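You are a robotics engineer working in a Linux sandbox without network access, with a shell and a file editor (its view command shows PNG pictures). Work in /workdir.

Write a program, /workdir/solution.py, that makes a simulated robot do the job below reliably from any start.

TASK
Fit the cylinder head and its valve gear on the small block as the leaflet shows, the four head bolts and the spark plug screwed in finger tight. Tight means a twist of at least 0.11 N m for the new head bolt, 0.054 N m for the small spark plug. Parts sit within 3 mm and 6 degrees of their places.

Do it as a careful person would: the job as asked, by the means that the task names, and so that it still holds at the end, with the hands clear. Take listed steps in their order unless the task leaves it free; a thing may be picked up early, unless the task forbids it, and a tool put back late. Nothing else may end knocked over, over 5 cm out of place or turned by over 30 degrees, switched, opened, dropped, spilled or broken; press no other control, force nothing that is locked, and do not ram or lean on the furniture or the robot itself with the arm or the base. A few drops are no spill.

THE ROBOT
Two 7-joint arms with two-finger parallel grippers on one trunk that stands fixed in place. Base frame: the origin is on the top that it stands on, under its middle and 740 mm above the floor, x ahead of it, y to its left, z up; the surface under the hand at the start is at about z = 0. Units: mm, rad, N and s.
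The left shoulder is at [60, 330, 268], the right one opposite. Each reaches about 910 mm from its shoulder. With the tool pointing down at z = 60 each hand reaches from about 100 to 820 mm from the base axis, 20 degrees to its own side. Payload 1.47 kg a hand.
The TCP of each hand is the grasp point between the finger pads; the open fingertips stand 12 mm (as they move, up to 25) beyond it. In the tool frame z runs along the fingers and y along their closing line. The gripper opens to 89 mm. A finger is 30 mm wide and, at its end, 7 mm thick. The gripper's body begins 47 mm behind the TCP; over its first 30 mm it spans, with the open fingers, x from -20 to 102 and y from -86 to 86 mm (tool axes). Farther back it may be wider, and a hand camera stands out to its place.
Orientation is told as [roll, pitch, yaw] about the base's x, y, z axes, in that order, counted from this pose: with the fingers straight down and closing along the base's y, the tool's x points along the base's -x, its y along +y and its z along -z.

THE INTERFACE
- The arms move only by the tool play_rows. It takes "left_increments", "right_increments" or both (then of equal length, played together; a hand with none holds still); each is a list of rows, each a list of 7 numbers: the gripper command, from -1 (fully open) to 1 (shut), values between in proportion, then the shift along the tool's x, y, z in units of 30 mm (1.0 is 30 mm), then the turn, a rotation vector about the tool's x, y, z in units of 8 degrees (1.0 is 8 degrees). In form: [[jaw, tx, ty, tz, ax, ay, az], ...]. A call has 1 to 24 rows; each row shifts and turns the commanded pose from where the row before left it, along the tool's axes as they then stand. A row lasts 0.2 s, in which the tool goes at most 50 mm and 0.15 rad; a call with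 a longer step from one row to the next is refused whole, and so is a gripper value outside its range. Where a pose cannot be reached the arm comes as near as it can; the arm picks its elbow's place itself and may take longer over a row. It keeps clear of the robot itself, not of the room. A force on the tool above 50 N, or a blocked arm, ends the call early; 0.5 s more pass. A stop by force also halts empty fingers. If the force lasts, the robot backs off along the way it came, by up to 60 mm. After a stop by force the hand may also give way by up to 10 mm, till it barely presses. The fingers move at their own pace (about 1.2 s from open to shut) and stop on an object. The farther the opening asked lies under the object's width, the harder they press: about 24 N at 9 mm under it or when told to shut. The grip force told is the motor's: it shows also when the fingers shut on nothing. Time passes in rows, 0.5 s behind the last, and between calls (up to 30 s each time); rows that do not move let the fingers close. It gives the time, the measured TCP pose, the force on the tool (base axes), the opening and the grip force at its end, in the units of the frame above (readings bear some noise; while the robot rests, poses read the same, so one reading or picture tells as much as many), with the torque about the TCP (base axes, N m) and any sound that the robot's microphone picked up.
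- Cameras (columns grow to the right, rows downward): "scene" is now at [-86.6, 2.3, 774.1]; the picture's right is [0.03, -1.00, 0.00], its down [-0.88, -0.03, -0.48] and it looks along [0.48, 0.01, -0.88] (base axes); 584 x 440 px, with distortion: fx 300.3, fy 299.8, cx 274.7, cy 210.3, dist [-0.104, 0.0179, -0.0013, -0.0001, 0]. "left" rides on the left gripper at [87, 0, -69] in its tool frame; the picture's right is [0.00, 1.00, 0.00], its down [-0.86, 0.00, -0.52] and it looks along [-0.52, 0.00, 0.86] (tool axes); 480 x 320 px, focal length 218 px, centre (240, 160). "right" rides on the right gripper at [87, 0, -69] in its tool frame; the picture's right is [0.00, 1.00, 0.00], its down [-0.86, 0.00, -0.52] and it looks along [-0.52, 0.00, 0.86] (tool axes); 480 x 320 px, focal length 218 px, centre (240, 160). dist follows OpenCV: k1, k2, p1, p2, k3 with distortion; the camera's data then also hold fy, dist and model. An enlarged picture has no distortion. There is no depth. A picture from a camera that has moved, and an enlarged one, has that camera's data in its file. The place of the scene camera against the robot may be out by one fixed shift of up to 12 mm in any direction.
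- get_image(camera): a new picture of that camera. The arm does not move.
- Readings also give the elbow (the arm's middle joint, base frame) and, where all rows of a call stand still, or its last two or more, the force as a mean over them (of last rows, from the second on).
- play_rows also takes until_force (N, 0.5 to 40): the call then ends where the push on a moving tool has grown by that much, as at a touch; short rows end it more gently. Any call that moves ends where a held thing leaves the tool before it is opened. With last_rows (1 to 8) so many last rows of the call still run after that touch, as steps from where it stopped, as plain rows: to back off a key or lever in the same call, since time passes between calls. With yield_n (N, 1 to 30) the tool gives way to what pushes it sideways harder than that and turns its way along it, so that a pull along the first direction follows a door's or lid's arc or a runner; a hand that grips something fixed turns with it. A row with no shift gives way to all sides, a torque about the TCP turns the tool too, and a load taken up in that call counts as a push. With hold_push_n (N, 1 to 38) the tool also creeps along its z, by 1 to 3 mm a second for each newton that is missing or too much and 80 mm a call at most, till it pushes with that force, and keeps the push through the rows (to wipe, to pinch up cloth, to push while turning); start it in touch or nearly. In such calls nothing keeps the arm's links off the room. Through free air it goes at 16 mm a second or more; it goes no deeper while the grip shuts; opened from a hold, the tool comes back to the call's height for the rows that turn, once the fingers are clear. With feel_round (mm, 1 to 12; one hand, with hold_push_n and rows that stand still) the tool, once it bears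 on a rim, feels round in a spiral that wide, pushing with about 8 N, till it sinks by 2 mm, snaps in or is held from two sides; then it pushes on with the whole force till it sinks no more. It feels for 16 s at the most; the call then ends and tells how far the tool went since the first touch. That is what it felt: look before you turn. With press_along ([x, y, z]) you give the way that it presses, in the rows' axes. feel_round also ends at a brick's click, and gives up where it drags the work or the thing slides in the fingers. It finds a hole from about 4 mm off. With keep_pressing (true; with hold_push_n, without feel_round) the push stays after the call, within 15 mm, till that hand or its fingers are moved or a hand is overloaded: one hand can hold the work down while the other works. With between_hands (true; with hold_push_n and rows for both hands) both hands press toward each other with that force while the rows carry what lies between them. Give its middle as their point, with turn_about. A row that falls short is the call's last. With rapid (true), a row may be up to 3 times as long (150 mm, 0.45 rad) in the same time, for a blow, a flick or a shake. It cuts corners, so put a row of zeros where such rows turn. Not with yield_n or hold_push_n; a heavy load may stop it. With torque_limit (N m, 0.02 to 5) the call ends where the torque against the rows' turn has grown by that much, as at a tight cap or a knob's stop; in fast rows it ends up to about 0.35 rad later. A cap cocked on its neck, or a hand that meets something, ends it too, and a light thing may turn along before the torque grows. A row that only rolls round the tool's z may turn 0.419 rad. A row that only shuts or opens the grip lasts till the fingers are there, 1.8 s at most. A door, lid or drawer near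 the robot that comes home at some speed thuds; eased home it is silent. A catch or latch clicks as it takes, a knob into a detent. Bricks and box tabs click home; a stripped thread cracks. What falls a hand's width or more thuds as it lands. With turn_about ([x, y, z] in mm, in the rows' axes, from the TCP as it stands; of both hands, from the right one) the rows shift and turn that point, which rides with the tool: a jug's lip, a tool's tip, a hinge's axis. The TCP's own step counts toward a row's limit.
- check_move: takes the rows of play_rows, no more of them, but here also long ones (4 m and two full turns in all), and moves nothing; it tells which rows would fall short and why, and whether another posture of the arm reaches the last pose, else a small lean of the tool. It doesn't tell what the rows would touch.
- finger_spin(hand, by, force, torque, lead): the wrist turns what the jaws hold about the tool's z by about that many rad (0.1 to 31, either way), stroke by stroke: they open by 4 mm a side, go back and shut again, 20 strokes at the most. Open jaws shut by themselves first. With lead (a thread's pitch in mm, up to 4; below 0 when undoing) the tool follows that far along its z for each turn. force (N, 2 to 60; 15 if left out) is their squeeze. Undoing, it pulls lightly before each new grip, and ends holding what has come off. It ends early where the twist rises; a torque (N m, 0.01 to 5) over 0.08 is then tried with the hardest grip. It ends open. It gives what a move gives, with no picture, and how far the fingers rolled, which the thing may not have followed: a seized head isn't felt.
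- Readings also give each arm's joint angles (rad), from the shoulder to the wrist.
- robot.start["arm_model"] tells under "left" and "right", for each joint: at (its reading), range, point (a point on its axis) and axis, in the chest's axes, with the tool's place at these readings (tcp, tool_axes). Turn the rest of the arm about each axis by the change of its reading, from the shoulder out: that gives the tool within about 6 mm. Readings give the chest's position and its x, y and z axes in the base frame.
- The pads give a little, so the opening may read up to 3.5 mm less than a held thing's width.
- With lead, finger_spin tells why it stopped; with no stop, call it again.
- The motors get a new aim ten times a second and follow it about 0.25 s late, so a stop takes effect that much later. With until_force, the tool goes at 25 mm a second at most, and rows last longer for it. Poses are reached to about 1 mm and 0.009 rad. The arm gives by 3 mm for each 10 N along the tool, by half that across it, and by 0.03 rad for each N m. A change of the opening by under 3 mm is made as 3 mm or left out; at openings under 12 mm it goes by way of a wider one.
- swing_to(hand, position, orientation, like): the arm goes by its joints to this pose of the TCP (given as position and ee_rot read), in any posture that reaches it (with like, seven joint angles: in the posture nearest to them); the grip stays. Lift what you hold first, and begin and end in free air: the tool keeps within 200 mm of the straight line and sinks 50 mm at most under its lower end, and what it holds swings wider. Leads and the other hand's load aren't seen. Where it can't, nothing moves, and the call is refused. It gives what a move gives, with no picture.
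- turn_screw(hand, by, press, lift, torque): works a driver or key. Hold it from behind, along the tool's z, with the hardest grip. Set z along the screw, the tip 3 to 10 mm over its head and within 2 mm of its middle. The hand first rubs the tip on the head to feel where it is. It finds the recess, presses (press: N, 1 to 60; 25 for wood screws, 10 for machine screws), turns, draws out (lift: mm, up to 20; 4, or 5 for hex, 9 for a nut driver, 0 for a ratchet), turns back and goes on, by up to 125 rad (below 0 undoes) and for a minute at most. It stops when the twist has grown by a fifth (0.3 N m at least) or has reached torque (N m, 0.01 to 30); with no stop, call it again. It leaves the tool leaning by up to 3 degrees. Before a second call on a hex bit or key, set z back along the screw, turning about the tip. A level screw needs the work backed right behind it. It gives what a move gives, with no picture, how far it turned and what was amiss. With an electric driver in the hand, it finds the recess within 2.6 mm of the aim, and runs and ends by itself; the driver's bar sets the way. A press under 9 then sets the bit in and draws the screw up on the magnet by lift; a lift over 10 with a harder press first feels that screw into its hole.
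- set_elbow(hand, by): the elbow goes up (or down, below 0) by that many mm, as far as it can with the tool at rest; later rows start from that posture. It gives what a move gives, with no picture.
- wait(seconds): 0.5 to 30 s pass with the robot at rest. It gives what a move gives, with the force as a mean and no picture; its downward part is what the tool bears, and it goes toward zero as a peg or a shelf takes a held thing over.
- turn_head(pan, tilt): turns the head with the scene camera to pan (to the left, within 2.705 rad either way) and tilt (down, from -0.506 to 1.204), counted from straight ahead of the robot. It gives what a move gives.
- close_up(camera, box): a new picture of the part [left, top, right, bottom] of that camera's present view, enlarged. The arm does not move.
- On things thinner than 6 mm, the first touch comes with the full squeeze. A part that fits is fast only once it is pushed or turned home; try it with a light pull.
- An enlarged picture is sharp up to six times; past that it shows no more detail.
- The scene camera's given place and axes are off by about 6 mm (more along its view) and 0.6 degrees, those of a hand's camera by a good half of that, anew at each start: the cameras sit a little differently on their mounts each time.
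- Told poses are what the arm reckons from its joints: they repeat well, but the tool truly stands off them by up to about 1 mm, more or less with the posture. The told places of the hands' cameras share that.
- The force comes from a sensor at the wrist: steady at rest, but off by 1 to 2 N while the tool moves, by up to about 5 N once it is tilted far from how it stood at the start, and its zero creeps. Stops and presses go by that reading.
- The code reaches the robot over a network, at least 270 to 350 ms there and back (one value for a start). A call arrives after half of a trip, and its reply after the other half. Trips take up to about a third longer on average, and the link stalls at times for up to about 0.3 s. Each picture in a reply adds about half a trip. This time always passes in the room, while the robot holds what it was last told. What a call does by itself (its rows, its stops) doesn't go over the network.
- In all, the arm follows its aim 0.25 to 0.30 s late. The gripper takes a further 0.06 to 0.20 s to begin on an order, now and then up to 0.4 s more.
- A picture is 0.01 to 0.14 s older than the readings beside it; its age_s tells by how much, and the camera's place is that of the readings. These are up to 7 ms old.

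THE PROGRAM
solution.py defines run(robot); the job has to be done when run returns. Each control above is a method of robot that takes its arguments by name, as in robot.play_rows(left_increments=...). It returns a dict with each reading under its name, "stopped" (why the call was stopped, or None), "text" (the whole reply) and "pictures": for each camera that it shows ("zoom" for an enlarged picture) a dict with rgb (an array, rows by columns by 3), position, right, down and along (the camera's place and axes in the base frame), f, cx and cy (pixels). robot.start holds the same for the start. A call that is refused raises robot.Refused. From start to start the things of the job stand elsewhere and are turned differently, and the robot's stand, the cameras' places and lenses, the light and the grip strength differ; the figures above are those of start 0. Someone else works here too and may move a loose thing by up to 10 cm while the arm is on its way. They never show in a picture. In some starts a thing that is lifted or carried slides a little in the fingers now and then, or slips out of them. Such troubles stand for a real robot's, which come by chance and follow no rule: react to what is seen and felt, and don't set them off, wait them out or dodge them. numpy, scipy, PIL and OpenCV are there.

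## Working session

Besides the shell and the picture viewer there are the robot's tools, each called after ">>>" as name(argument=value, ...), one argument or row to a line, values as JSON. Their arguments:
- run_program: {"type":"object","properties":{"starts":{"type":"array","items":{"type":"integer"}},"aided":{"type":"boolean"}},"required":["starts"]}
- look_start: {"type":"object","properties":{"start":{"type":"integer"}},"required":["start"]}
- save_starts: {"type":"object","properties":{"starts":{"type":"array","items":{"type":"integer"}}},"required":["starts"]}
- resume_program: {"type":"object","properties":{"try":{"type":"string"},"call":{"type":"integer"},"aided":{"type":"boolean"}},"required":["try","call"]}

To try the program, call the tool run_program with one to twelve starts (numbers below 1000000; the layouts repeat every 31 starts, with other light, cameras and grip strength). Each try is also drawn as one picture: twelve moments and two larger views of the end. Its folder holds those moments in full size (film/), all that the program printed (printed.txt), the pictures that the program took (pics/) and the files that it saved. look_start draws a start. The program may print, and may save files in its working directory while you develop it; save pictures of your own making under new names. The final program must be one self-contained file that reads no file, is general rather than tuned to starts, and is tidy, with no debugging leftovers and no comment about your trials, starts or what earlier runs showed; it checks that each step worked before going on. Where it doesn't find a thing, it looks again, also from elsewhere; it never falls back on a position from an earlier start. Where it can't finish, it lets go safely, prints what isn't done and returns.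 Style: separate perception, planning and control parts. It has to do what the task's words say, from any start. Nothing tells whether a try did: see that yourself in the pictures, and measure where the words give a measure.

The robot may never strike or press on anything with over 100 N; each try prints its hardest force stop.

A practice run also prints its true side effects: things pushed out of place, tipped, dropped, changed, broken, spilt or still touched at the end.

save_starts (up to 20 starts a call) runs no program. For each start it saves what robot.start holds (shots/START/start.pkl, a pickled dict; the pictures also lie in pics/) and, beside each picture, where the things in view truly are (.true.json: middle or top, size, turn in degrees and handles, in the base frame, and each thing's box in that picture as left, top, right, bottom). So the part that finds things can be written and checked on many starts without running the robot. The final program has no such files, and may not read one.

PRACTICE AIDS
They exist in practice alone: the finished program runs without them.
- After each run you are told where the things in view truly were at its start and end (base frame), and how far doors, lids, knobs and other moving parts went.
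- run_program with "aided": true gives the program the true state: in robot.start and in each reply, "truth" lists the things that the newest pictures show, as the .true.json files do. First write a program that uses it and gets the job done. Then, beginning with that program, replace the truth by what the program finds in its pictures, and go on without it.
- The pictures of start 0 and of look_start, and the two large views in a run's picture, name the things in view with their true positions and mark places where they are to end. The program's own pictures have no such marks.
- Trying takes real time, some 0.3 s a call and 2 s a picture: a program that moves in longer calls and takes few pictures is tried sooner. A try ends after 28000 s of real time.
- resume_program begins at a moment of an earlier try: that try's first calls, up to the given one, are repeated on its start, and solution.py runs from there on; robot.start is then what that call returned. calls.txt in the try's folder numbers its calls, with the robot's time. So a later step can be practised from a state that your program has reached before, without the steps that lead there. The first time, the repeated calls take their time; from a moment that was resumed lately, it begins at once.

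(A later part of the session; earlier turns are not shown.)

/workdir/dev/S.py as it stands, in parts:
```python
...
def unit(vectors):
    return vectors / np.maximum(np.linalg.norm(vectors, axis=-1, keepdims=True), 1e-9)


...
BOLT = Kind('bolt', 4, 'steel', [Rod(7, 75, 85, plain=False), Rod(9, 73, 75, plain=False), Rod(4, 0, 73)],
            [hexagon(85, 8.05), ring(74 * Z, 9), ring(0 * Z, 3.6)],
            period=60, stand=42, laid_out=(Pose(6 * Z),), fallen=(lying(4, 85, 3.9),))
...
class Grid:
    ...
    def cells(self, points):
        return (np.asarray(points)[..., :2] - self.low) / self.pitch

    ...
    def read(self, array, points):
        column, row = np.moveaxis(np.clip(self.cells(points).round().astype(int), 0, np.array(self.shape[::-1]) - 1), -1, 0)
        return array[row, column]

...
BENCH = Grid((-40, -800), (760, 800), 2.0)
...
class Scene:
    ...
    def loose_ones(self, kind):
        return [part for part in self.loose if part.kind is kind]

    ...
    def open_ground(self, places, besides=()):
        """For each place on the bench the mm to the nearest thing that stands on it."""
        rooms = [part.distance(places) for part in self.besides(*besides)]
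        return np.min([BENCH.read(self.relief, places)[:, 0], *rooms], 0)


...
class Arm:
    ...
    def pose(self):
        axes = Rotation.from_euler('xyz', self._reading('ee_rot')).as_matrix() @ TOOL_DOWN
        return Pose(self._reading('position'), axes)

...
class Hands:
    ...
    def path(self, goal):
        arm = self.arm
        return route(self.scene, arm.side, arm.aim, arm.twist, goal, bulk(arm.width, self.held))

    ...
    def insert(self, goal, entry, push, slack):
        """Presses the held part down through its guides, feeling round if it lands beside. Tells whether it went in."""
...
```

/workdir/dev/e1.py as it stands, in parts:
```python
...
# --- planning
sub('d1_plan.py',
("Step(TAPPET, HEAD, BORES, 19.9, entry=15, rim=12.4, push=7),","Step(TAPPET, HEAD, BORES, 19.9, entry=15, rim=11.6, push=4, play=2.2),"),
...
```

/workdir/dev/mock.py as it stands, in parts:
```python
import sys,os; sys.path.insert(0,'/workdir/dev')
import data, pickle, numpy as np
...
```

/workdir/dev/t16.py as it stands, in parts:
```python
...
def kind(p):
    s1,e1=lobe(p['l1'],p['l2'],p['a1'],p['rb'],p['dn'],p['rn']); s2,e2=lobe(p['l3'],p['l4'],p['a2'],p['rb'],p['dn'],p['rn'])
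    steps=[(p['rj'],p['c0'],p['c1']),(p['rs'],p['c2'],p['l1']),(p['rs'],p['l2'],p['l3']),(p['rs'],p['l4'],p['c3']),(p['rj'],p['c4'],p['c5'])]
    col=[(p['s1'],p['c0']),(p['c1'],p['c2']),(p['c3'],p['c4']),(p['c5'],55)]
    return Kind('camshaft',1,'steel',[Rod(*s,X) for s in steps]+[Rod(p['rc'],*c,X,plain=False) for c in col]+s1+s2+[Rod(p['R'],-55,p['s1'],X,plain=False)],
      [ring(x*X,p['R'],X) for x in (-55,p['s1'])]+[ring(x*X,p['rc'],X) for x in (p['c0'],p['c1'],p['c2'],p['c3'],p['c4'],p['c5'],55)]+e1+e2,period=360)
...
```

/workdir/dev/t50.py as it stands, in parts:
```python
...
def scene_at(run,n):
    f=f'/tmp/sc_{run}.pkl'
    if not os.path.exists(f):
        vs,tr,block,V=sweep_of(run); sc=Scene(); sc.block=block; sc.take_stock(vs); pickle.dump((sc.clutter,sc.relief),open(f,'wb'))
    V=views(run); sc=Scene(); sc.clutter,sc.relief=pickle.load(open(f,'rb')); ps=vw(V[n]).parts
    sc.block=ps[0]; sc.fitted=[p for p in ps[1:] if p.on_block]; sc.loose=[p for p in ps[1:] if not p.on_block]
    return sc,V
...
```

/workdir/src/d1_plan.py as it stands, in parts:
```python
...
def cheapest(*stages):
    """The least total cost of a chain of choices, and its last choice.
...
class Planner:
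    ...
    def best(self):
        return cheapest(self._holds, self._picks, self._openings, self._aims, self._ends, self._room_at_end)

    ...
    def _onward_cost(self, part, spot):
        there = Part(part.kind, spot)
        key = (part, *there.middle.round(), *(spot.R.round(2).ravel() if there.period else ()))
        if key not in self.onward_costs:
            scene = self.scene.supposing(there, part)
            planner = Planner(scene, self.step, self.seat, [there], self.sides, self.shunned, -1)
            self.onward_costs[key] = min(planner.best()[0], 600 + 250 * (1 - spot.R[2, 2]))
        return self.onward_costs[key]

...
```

```bash
cd /workdir; python3 - <<'E'
import sys; sys.path.insert(0,'/workdir/dev'); from ed import *
sub('d1_plan.py',("""            self.onward_costs[key] = min(planner.best()[0], 600 + 250 * (1 - spot.R[2, 2]))
""","""            taking = min(cheapest(planner._holds, planner._picks, planner._openings)[0], 250 * (1 - spot.R[2, 2]))
            self.onward_costs[key] = min(planner.best()[0], 600 + taking)
"""))
E
cat > dev/t51.py <<'E'
from t50 import *
sc,V=scene_at('032_start38',417); p=sc.loose_ones(BOLT)[-1]; print(p.pose.p,p.pose.R[:,2],sc.block.pose.p,sc.block.pose.yaw)
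for s in (1,-1):
    d=unit(p.pose.R[:,2]*[1,1,0])*s
    print([round(sc.open_ground(p.corners+l*d,[p]).min()) for l in range(0,171,10)])
    print([round(BENCH.read(sc.relief,p.corners+l*d)[:,0].min()) for l in range(0,171,10)])
im=np.clip(sc.relief[:,:,0]*4+100,0,255).astype(np.uint8); im=cv2.cvtColor(im,8); im[sc.relief[:,:,0]<0]=(0,0,200); im[sc.relief[:,:,3]<0]=(0,200,200)
for q in sc.parts:
    for so in q.kind.solids: cv2.polylines(im,[cv2.convexHull(BENCH.cells(q.pose(so.corners)).astype(np.int32))],True,(255,0,0))
cv2.imwrite('pics/m.png',cv2.resize(np.rot90(im,1)[:,::-1].copy(),None,fx=1.7,fy=1.7,interpolation=0))
E
python3 dev/t51.py
```

```text
[355.58 261.46   5.34] [ 0.07 -1.    0.07] [285.12 229.3    0.  ] -89.98886576707861
[2, 3, 4, 5, 5, 6, -2, -11, -12, -14, -15, -15, -12, -14, -16, -16, -17, -16]
[60, 50, 40, 30, 20, 10, -2, -11, -12, -14, -15, -15, -12, -14, -16, -16, -17, -16]
[2, 2, 1, 0, 0, -1, -2, -1, -1, -2, -2, -3, -3, -3, -2, -1, 4, 4]
[60, 70, 69, 59, 49, 39, 29, 20, 11, 8, 10, 10, 12, 14, 14, 10, 4, 4]
```

View /workdir/pics/m.png

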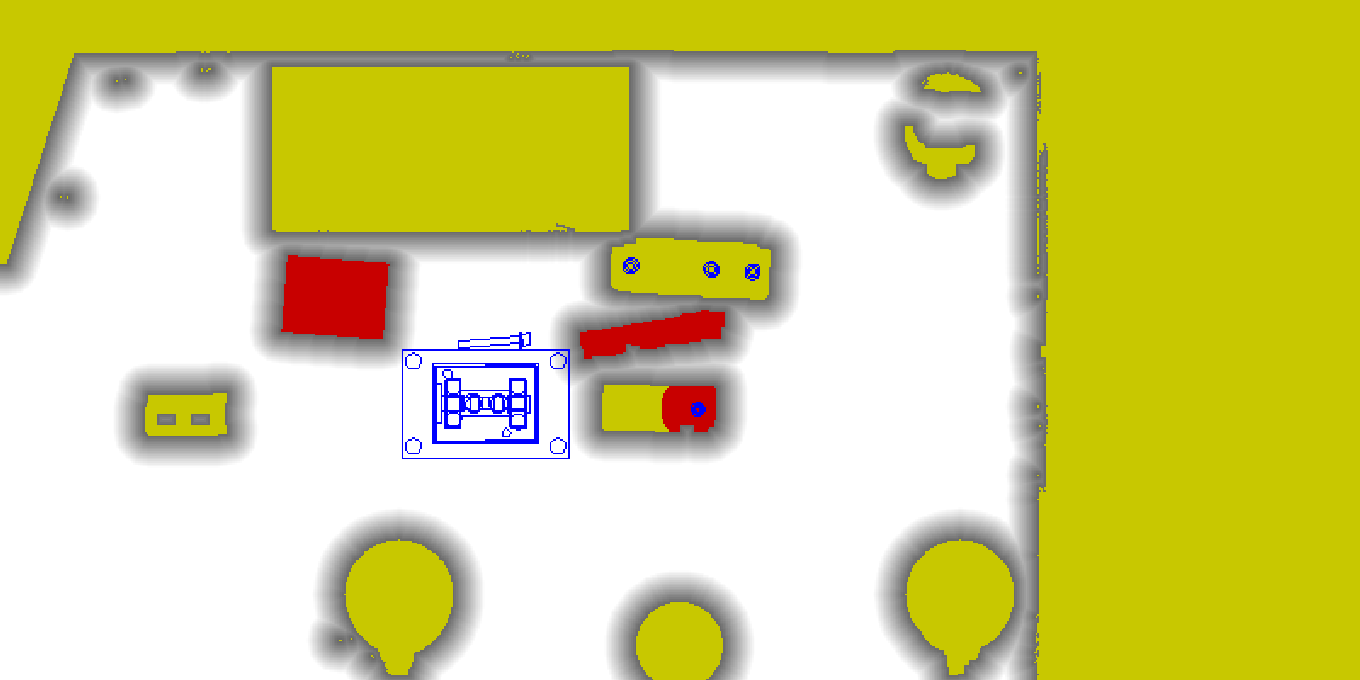

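```bash
cd /workdir; wc -l src/*.py dev/x_log.py dev/mock.py dev/x_slip.py; cat src/a_geometry.py src/b0_robot.py src/b1_kit.py
```

```text
   105 src/a_geometry.py
    29 src/b0_robot.py
   287 src/b1_kit.py
   123 src/c1_view.py
   197 src/c2_fit.py
   164 src/c3_search.py
   155 src/c4_scene.py
   363 src/d1_plan.py
   109 src/d2_routes.py
   363 src/e_control.py
   413 src/f_job.py
    84 dev/x_log.py
    46 dev/mock.py
    37 dev/x_slip.py
  2475 total
"""Fits the cylinder head and its valve gear on the block.

The file has five parts: geometry, the kit, perception, planning, control, and the job that ties
them together. Lengths are in mm and angles in degrees unless a name says otherwise.
"""
from collections import Counter
from contextlib import suppress
from copy import copy
from dataclasses import dataclass, replace
from functools import lru_cache
from heapq import heappop, heappush
from itertools import islice, product

import cv2
import numpy as np
from scipy import ndimage
from scipy.optimize import least_squares
from scipy.spatial.transform import Rotation


# ----------------------------------------------------------------------------------------------
# Geometry
# ----------------------------------------------------------------------------------------------

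X, Y, Z = np.eye(3)
TOOL_DOWN = np.diag([-1.0, 1.0, -1.0])


def rotation(axis, angle):
    return Rotation.from_rotvec(np.radians(angle) * np.asarray(axis, float)).as_matrix()


def heading(angle):
    return np.array([np.cos(np.radians(angle)), np.sin(np.radians(angle)), 0.0])


def bearing(vector):
    return float(np.degrees(np.arctan2(vector[1], vector[0])))


def wrap(angle, period=360.0):
    return (angle + period / 2) % period - period / 2


def unit(vectors):
    return vectors / np.maximum(np.linalg.norm(vectors, axis=-1, keepdims=True), 1e-9)


def apart(a, b):
    """Level distance between two points."""
    return float(np.hypot(a[0] - b[0], a[1] - b[1]))


def off_segment(point, a, b):
    """Level distance from a point to the stretch between two others."""
    along = (b - a)[:2]
    return apart(point, a[:2] + along * np.clip((point - a)[:2] @ along / max(along @ along, 1e-9), 0, 1))


class Pose:
    """A rigid placement: origin p and axes R (columns)."""

    def __init__(self, p=(0, 0, 0), R=None):
        self.p = np.array(p, float)
        self.R = np.eye(3) if R is None else np.array(R, float)

    @classmethod
    def level(cls, p, yaw=0.0):
        return cls(p, rotation(Z, yaw))

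    @classmethod
    def tool(cls, p, yaw):
        """A tool that points straight down."""
        return cls(p, rotation(Z, yaw) @ TOOL_DOWN)

    def __call__(self, points):
        return np.asarray(points, float) @ self.R.T + self.p

    def __matmul__(self, other):
        return Pose(self(other.p), self.R @ other.R)

    def inverse(self):
        return Pose(-self.R.T @ self.p, self.R.T)

    def shifted(self, by):
        return Pose(self.p + by, self.R)

    def turned(self, axis, angle, about=None):
        about, turn = self.p if about is None else about, rotation(axis, angle)
        return Pose(about + turn @ (self.p - about), turn @ self.R)

    def turn_to(self, other):
        """Rotation vector in degrees, in the outer axes, that takes these axes to the other's."""
        return np.degrees(Rotation.from_matrix(other.R @ self.R.T).as_rotvec())

    @property
    def tilt(self):
        """Angle between the own z and the vertical line."""
        return float(np.degrees(np.arccos(min(1.0, abs(self.R[2, 2])))))

    @property
    def yaw(self):
        """Yaw of a part, or of a tool, once its lean is taken out."""
        R = self.R @ TOOL_DOWN if self.R[2, 2] < 0 else self.R
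        return bearing([R[0, 0] + R[1, 1], R[1, 0] - R[0, 1]])


# ----------------------------------------------------------------------------------------------
# What is known beforehand: the robot and the kit
# ----------------------------------------------------------------------------------------------

SIDE_SIGN = {'left': 1, 'right': -1}
SHOULDER = {side: np.array([60.0, 330.0 * sign, 0.0]) for side, sign in SIDE_SIGN.items()}
OTHER_SIDE = {'left': 'right', 'right': 'left'}
MAST = np.zeros(3)
ROBOT_FEET = [(MAST, 50.0)] + [(shoulder, 63.0) for shoulder in SHOULDER.values()]
FULL_OPENING = 88.7
HALF_FINGER = 15.0
HAND_FOCAL = 218.0
HAND_CAMERA = Pose((87, 0, -69), np.transpose([[0, 1, 0], [-0.856, 0, -0.517], [-0.517, 0, 0.856]]))


def fingertip(width):
    """How far the fingertips stand beyond the TCP at this opening; the fingers swing on 55 mm links."""
    return float(np.sqrt(55 ** 2 - (width / 2 - 8.9) ** 2) - 30.04)


def plain_yaw(side, place):
    """The tool's yaw with the wrist in the middle of its range: the camera is on the side away from the shoulder."""
    return bearing(place - SHOULDER[side]) + 180


def wrist_twist(side, tool):
    return wrap(tool.yaw - plain_yaw(side, tool.p))


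def line(a, b):
    """Rows of (point, tangent) along a straight edge."""
    a, b = np.array(a, float), np.array(b, float)
    count = max(3, int(np.linalg.norm(b - a) / 1.6))
    shares = (np.arange(count)[:, None] + 0.5) / count
    return np.stack([a + shares * (b - a), np.tile(unit(b - a), (count, 1))], 1)


def ring(centre, radius, axis=Z):
    angles = np.linspace(0, 2 * np.pi, int(np.clip(5 * radius, 24, 64)), endpoint=False)[:, None]
    outward = np.cos(angles) * np.cross(axis, Y) + np.sin(angles) * Y
    return np.stack([centre + radius * outward, np.cross(axis, outward)], 1)


def border(x, y, z, corner=0.5):
    """The sides of a level rectangle that spans these ranges, without its rounded corners."""
    return np.vstack([line((x[0] + corner, at, z), (x[1] - corner, at, z)) for at in y]
                     + [line((at, y[0] + corner, z), (at, y[1] - corner, z)) for at in x])


def hexagon(z, radius):
    """A level hexagon with corners on the y axis."""
    corners = [radius * heading(angle) + z * Z for angle in range(30, 391, 60)]
    return np.vstack([line(a, b) for a, b in zip(corners, corners[1:])])


class Box:
    SKIN = 0.35

    def __init__(self, x, y, z):
        self.low, self.high = np.transpose([x, y, z]).astype(float)
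        self.corners = np.array([(a, b, c) for a in x for b in y for c in z], float)

    def _excess(self, points):
        return np.maximum(self.low - points, points - self.high)

    def distance(self, points):
        """The mm from each point to the surface; below 0 inside."""
        excess = self._excess(points)
        return np.linalg.norm(np.maximum(excess, 0), axis=-1) + np.minimum(excess.max(-1), 0)

    def surface(self, pitch):
        steps = [np.linspace(a, b, int(np.ceil((b - a) / pitch)) + 1) for a, b in zip(self.low, self.high)]
        points = np.stack(np.meshgrid(*steps), -1).reshape(-1, 3)
        return points[Box._excess(self, points).max(1) > -1e-6]

    def span(self, starts, ways):
        """Where rays enter and leave what lies under the skin."""
        meets = (np.array([[self.low + self.SKIN], [self.high - self.SKIN]]) - starts) / (ways + 1e-9)
        return meets.min(0).max(1), meets.max(0).min(1)

    def outline(self, eye):
        return []


class Rod(Box):
    """A cylinder along an axis, between two stations on it. A `plain` one has a smooth wall."""

    def __init__(self, radius, first, last, axis=Z, centre=(0, 0, 0), plain=True):
        self.radius, self.axis, self.plain = radius, axis, plain
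        self.ends = np.array([centre + first * axis, centre + last * axis], float)
        super().__init__(*(self.ends + radius * np.outer([-1, 1], 1 - axis)).T)
        self.corners = np.vstack([ring(end, radius, axis)[::2, 0] for end in self.ends])

    def _excess(self, points):
        radial = np.linalg.norm((points - self.ends[0]) * (1 - self.axis), axis=-1) - self.radius
        return np.stack([radial, super()._excess(points) @ self.axis], -1)

    def span(self, starts, ways):
        enters, leaves = super().span(starts, ways)
        starts, ways = (starts - self.ends[0]) * (1 - self.axis), ways * (1 - self.axis)
        a, b = (ways ** 2).sum(1) + 1e-9, (starts * ways).sum(1)
        root = np.sqrt(np.maximum(b ** 2 - a * ((starts ** 2).sum(1) - (self.radius - self.SKIN) ** 2), 0))
        return np.maximum(enters, (-b - root) / a), np.minimum(leaves, (-b + root) / a)

    def outline(self, eye):
        """The two lines along which the wall turns away from an eye."""
        across = np.cross(self.axis, unit(eye - self.ends.mean(0)))
        if not self.plain or np.linalg.norm(across) < 0.2:
            return []
        return [line(*(self.ends + side * self.radius * unit(across))) for side in (-1, 1)]


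def lobe(ends, angle, heel=8.8, reach=8.4, nose=4.5):
    """The solids and the edges of a cam lobe on the x axis, its nose so many degrees from z."""
    out, sine = rotation(X, angle) @ Z, (heel - nose) / reach
    flanks = [sine * out + side * np.sqrt(1 - sine ** 2) * np.cross(X, out) for side in (-1, 1)]
    edges = []
    for centre in np.outer(ends, X):
        back, front = ring(centre, heel, X), ring(centre + reach * out, nose, X)
        edges += [back[back[:, 0] @ out < sine * heel], front[front[:, 0] @ out > reach + sine * nose]]
        edges += [line(centre + heel * flank, centre + reach * out + nose * flank) for flank in flanks]
    middle = Rod((heel + nose) / 2, *ends, X, reach / 2 * out, plain=False)
    return [Rod(heel, *ends, X), middle, Rod(nose, *ends, X, reach * out)], edges


@dataclass(eq=False)
class Kind:
    """A kind of part in its own frame, in which z is up when the part is fitted."""
    name: str
    count: int
    material: str
    solids: list                    # its bulk, the piece that it is first known by ahead of the others
    edges: list                     # its sharp edges
    period: float = 0.0             # the turn about z that leaves it alike; 0 for any
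    stand: float = 0.0              # the height of the rack that it is laid out on
    laid_out: tuple = (Pose(),)     # its usual poses over the bench
    fallen: tuple = ()              # the other poses that it can come to rest in
    fallen_edges: tuple = ()        # the edges that show in those poses, if they are others
    hollow: Box = None              # what is cut out of its underside

    def __post_init__(self):
        self.edges, self.fallen_edges = np.vstack(self.edges), np.vstack(self.fallen_edges or self.edges)
        self.corners = np.vstack([solid.corners for solid in self.solids])
        self.middle = (self.corners.min(0) + self.corners.max(0)) / 2
        self.radius = float(np.linalg.norm(self.corners - self.middle, axis=1).max())


def lying(radius, length, slope=0.0):
    """The pose of a round part on its side, with its lower end this far above the bench."""
    return Pose((0, length / 2, radius), rotation(X, 90 - slope))


DECK = 80.0
BOLT_HOLES = [(-38, 20), (38, -20), (38, 20), (-38, -20)]
DOWEL_HOLES = [(-45, 35), (24, -35)]
BORES = [(-14, 0), (14, 0)]
PLUG_HOLE = (0, -27)
TOWER_TOPS = [(x, y) for x in ((-46.75, -29.25), (29.25, 46.75)) for y in ((-28, -8), (8, 28))]
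SHAFT_STEPS = [(8, -45, -25.2), (6.5, -23.1, -16.2), (6.5, -5.8, 11.7), (6.5, 22.2, 29.1), (8, 31.3, 51.1)]
COLLARS = [(-49, -45), (-25.2, -23.1), (29.1, 31.3), (51.1, 55)]
LOBE_ANGLES = {(-16.2, -5.8): -48, (11.7, 22.2): 48}
CAP_TOP = [border((-8.75, 8.75), (-28, 28), 14), ring((0, -20, 14), 5.1), ring((0, 20, 14), 5.1)]
DOWEL_GLINT = [line((x, 4.9, 2), (x, 4.9, 22)) for x in (-1.1, 1.1)]      # along its top as it lies
PLATE = Box((-98, 98), (-64, 64), (0, 8))
LETTERING = Box((-24, 24), (-64, -47), (0, 24))

BLOCK = Kind(
    'block', 1, 'plate',
    [PLATE, Box((-62, 62), (-47, 47), (8, DECK))]
    + [Rod(9, 8, 16, centre=(x, y, 0), plain=False) for x in (-85, 85) for y in (-50, 50)],
    [border((-59, 59), (-44, 44), DECK, 6), ring((0, 0, DECK), 26)]
    + [ring((*at, DECK), 5.1) for at in BOLT_HOLES] + [ring((*at, DECK), 5.5) for at in DOWEL_HOLES],
    period=360)
DOWEL = Kind(
    'dowel', 2, 'steel', [Rod(5, 0, 24)], [ring(24 * Z, 3.9), ring(Z, 5)],
    fallen=(lying(5, 24),), fallen_edges=(ring(24 * Z, 3.9), ring(0 * Z, 3.9), *DOWEL_GLINT))
GASKET = Kind(
    'gasket', 1, 'orange', [Box((-59, 59), (-44, 44), (0, 2))],
    [border((-59, 59), (-44, 44), 2, 6), ring(2 * Z, 26)]
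    + [ring((*at, 2), 5.1) for at in BOLT_HOLES] + [ring((*at, 2), 6) for at in DOWEL_HOLES],
    period=360, stand=6, laid_out=(Pose(14 * Z),), fallen=(Pose(),))
HEAD = Kind(
    'head', 1, 'steel',
    [Box((-59, 59), (-44, 44), (0, 20)), Box((-30, 30), (-15, 15), (19, 31))]
    + [Box(x, y, (19, 46)) for x, y in TOWER_TOPS] + [Box(x, (-9, 9), (19, 37)) for x, _ in TOWER_TOPS[::2]],
    [border((-59, 59), (-44, 44), 20, 6), ring((*PLUG_HOLE, 20), 5.4)]
    + [ring((*at, 20), 6) for at in DOWEL_HOLES] + [ring((*at, 31), 11.9) for at in BORES]
    + [ring((*at, 46), 5.1) for at in BOLT_HOLES] + [border(x, y, 46) for x, y in TOWER_TOPS],
    period=360)
SPRING = Kind('spring', 2, 'blue', [Rod(8.5, 1, 21)], [ring(21 * Z, 8.5), ring(21 * Z, 6), ring(Z, 8.5)],
              fallen=(lying(8.5, 22),))
TAPPET = Kind(
    'tappet', 2, 'steel', [Rod(11, 0, 16.5)], [ring(16.5 * Z, 10.4)], fallen=(lying(11, 16.5),),
    fallen_edges=(ring(16.5 * Z, 10.4), ring(0 * Z, 10.6), ring(0 * Z, 9.8), ring(15 * Z, 9.4)),
    hollow=Rod(10.3, -1, 15.5))
CAMSHAFT = Kind(
    'camshaft', 1, 'steel',
    [Rod(*step, X) for step in SHAFT_STEPS] + [Rod(9.7, *ends, X, plain=False) for ends in COLLARS]
    + [Rod(8.8, *ends, X, plain=False) for ends in LOBE_ANGLES] + [Rod(22.6, -55, -49, X, plain=False)],
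    [ring(x * X, 22.6, X) for x in (-55, -49)] + [ring(x * X, 9.7, X) for x in np.ravel(COLLARS)[1:]]
    + [ring(x * X, 8.8, X) for ends in LOBE_ANGLES for x in ends],
    period=360, stand=16, laid_out=(Pose(16.6 * Z, rotation(Y, 7.0)), Pose(26 * Z)))
LOBES = [Kind('lobe', 1, 'steel', *lobe(ends, angle)) for ends, angle in LOBE_ANGLES.items()]
CAP = Kind(
    'cap', 2, 'steel', [Box((-8.75, 8.75), (-28, 28), (0, 14))], CAP_TOP,
    period=180, fallen=(Pose(8.75 * Z, rotation(Y, 90)),),
    fallen_edges=(*CAP_TOP, ring(-20 * Y, 5.1), ring(20 * Y, 5.1),
                  *(border((-8.75, 8.75), y, 0) for y in ((-28, -8.2), (8.2, 28))),
                  *(arc[arc[:, 0, 2] > 0] for arc in (ring(x * X, 8.2, X) for x in (-8.75, 8.75))),
                  *(line((x, y, 0), (x, y, 14)) for x in (-8.5, 8.5) for y in (-27.7, 27.7))),
    hollow=Rod(8.8, -10, 10, X))
WASHER = Kind('washer', 4, 'brass', [Rod(9, 0, 3, plain=False)], [ring(3 * Z, 9), ring(3 * Z, 5)],
              stand=10, laid_out=(Pose(14.3 * Z),), fallen=(Pose(),))
BOLT = Kind('bolt', 4, 'steel', [Rod(7, 75, 85, plain=False), Rod(9, 73, 75, plain=False), Rod(4, 0, 73)],
            [hexagon(85, 8.05), ring(74 * Z, 9), ring(0 * Z, 3.6)],
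            period=60, stand=42, laid_out=(Pose(6 * Z),), fallen=(lying(4, 85, 3.9),))
PLUG = Kind(
    'plug', 1, 'steel',
    [Rod(5.5, 48, 64), Rod(6, 32, 48), Rod(3, 64, 74), Rod(8, 24, 32, plain=False), Rod(7.3, 12, 24), Rod(4.5, 0, 12)],
    [ring(74 * Z, 2.5), ring(64 * Z, 5.3), ring(0 * Z, 4.2)],
    stand=18, laid_out=(Pose(6 * Z),), fallen=(lying(7.5, 74),),
    fallen_edges=tuple(ring(z * Z, r) for z, r in ((0, 4.2), (12, 7.2), (23.5, 7.7), (32, 7.7), (65, 4.5), (74, 2.5))))
WIDE_KINDS = (HEAD, GASKET, CAMSHAFT, CAP)
SQUAT_KINDS = (TAPPET, CAP)     # let go aslant or a little above the bench, these still fall flat
LOOSE_KINDS = (*WIDE_KINDS, TAPPET, SPRING, WASHER, BOLT, PLUG, DOWEL)


@dataclass(eq=False)
class Part:
    kind: Kind
    pose: Pose

    @property
    def middle(self):
        return self.pose(self.kind.middle)

    @property
    def corners(self):
        return self.pose(self.kind.corners)

    @property
    def period(self):
        """The turn about the vertical that leaves it alike; 0 for any."""
        return 360 if self.pose.tilt > 30 else self.kind.period

    @property
    def upright(self):
        return self.pose.R[2, 2] > 0.87

    @property
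    def on_stand(self):
        return self.kind.stand > 0 and self.upright and abs(self.pose.p[2] - self.kind.laid_out[-1].p[2]) < 4

    @property
    def on_side(self):
        return self.kind is not CAMSHAFT and self.pose.tilt > 30

    @property
    def on_block(self):
        return self.middle[2] > DECK - 15

    def outline(self, eye):
        """Points and tangents of its edges and round walls for an eye, leaving out what is sunk in its rack."""
        own_eye = self.pose.inverse()(eye)
        edges = self.kind.edges if self.upright else self.kind.fallen_edges
        rows = np.vstack([edges] + [row for solid in self.kind.solids for row in solid.outline(own_eye)])
        points, tangents = self.pose(rows[:, 0]), rows[:, 1] @ self.pose.R.T
        above = (points[:, 2] > self.kind.stand) | (not self.on_stand)
        return points[above], tangents[above]

    def hides(self, points, eye):
        inverse = self.pose.inverse()
        rays = inverse(points), unit(inverse(eye) - inverse(points))
        enters, leaves = np.maximum(np.swapaxes([solid.span(*rays) for solid in self.kind.solids], 0, 1), 0)
        first, last = self.kind.hollow.span(*rays) if self.kind.hollow else (np.inf, 0)
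        return np.any((leaves > enters) & ((first > enters) | (last < leaves)), 0)

    def distance(self, points):
        own = self.pose.inverse()(points)
        return np.min([solid.distance(own) for solid in self.kind.solids], 0)

    def overlaps(self, other):
        core = (self.corners + self.middle) / 2
        return min(self.distance(other.middle), other.distance(self.middle), other.distance(core).min()) < 0

    def moved(self, by):
        return Part(self.kind, by @ self.pose)

    def turned(self, axis, angle):
        return Part(self.kind, self.pose.turned(axis, angle, self.middle))


@lru_cache(maxsize=None)
def fingers(width):
    """The fingers and their links at this opening, in the tool's frame."""
    tip, half = fingertip(width), width / 2
    pieces = [(HALF_FINGER, half, half + 7, tip - 9, tip), (HALF_FINGER, half, half + 13.5, tip - 45, tip - 8),
              (17, half, half + 28, tip - 56, tip - 44), (17, half, half + 39, tip - 62, tip - 53),
              (20, 0, half + 48, -77, tip - 61)]
    solids = [Box((-x, x), sorted((sign * a, sign * b)), z) for x, a, b, *z in pieces for sign in (-1, 1)]
    return Kind('fingers', 1, '', solids, [np.zeros((0, 2, 3))])


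HAND_BODY = [Box((-37, 37), (-50, 50), (-130, -65)), Box((-55, -33), (-30, 30), (-125, -80)),
             Box((37, 106), (-24, 24), (-100, -60))]
HAND_CORNERS = np.vstack([solid.surface(30) for solid in fingers(40).solids + HAND_BODY])


@lru_cache(maxsize=None)
def hand_points(width):
    """Points all over the hand at this opening, in the tool's frame."""
    solids = fingers(width).solids
    groups = (solids[:4], 5), (solids[4:], 12), (HAND_BODY, 20)
    return np.vstack([solid.surface(pitch) for group, pitch in groups for solid in group])
```

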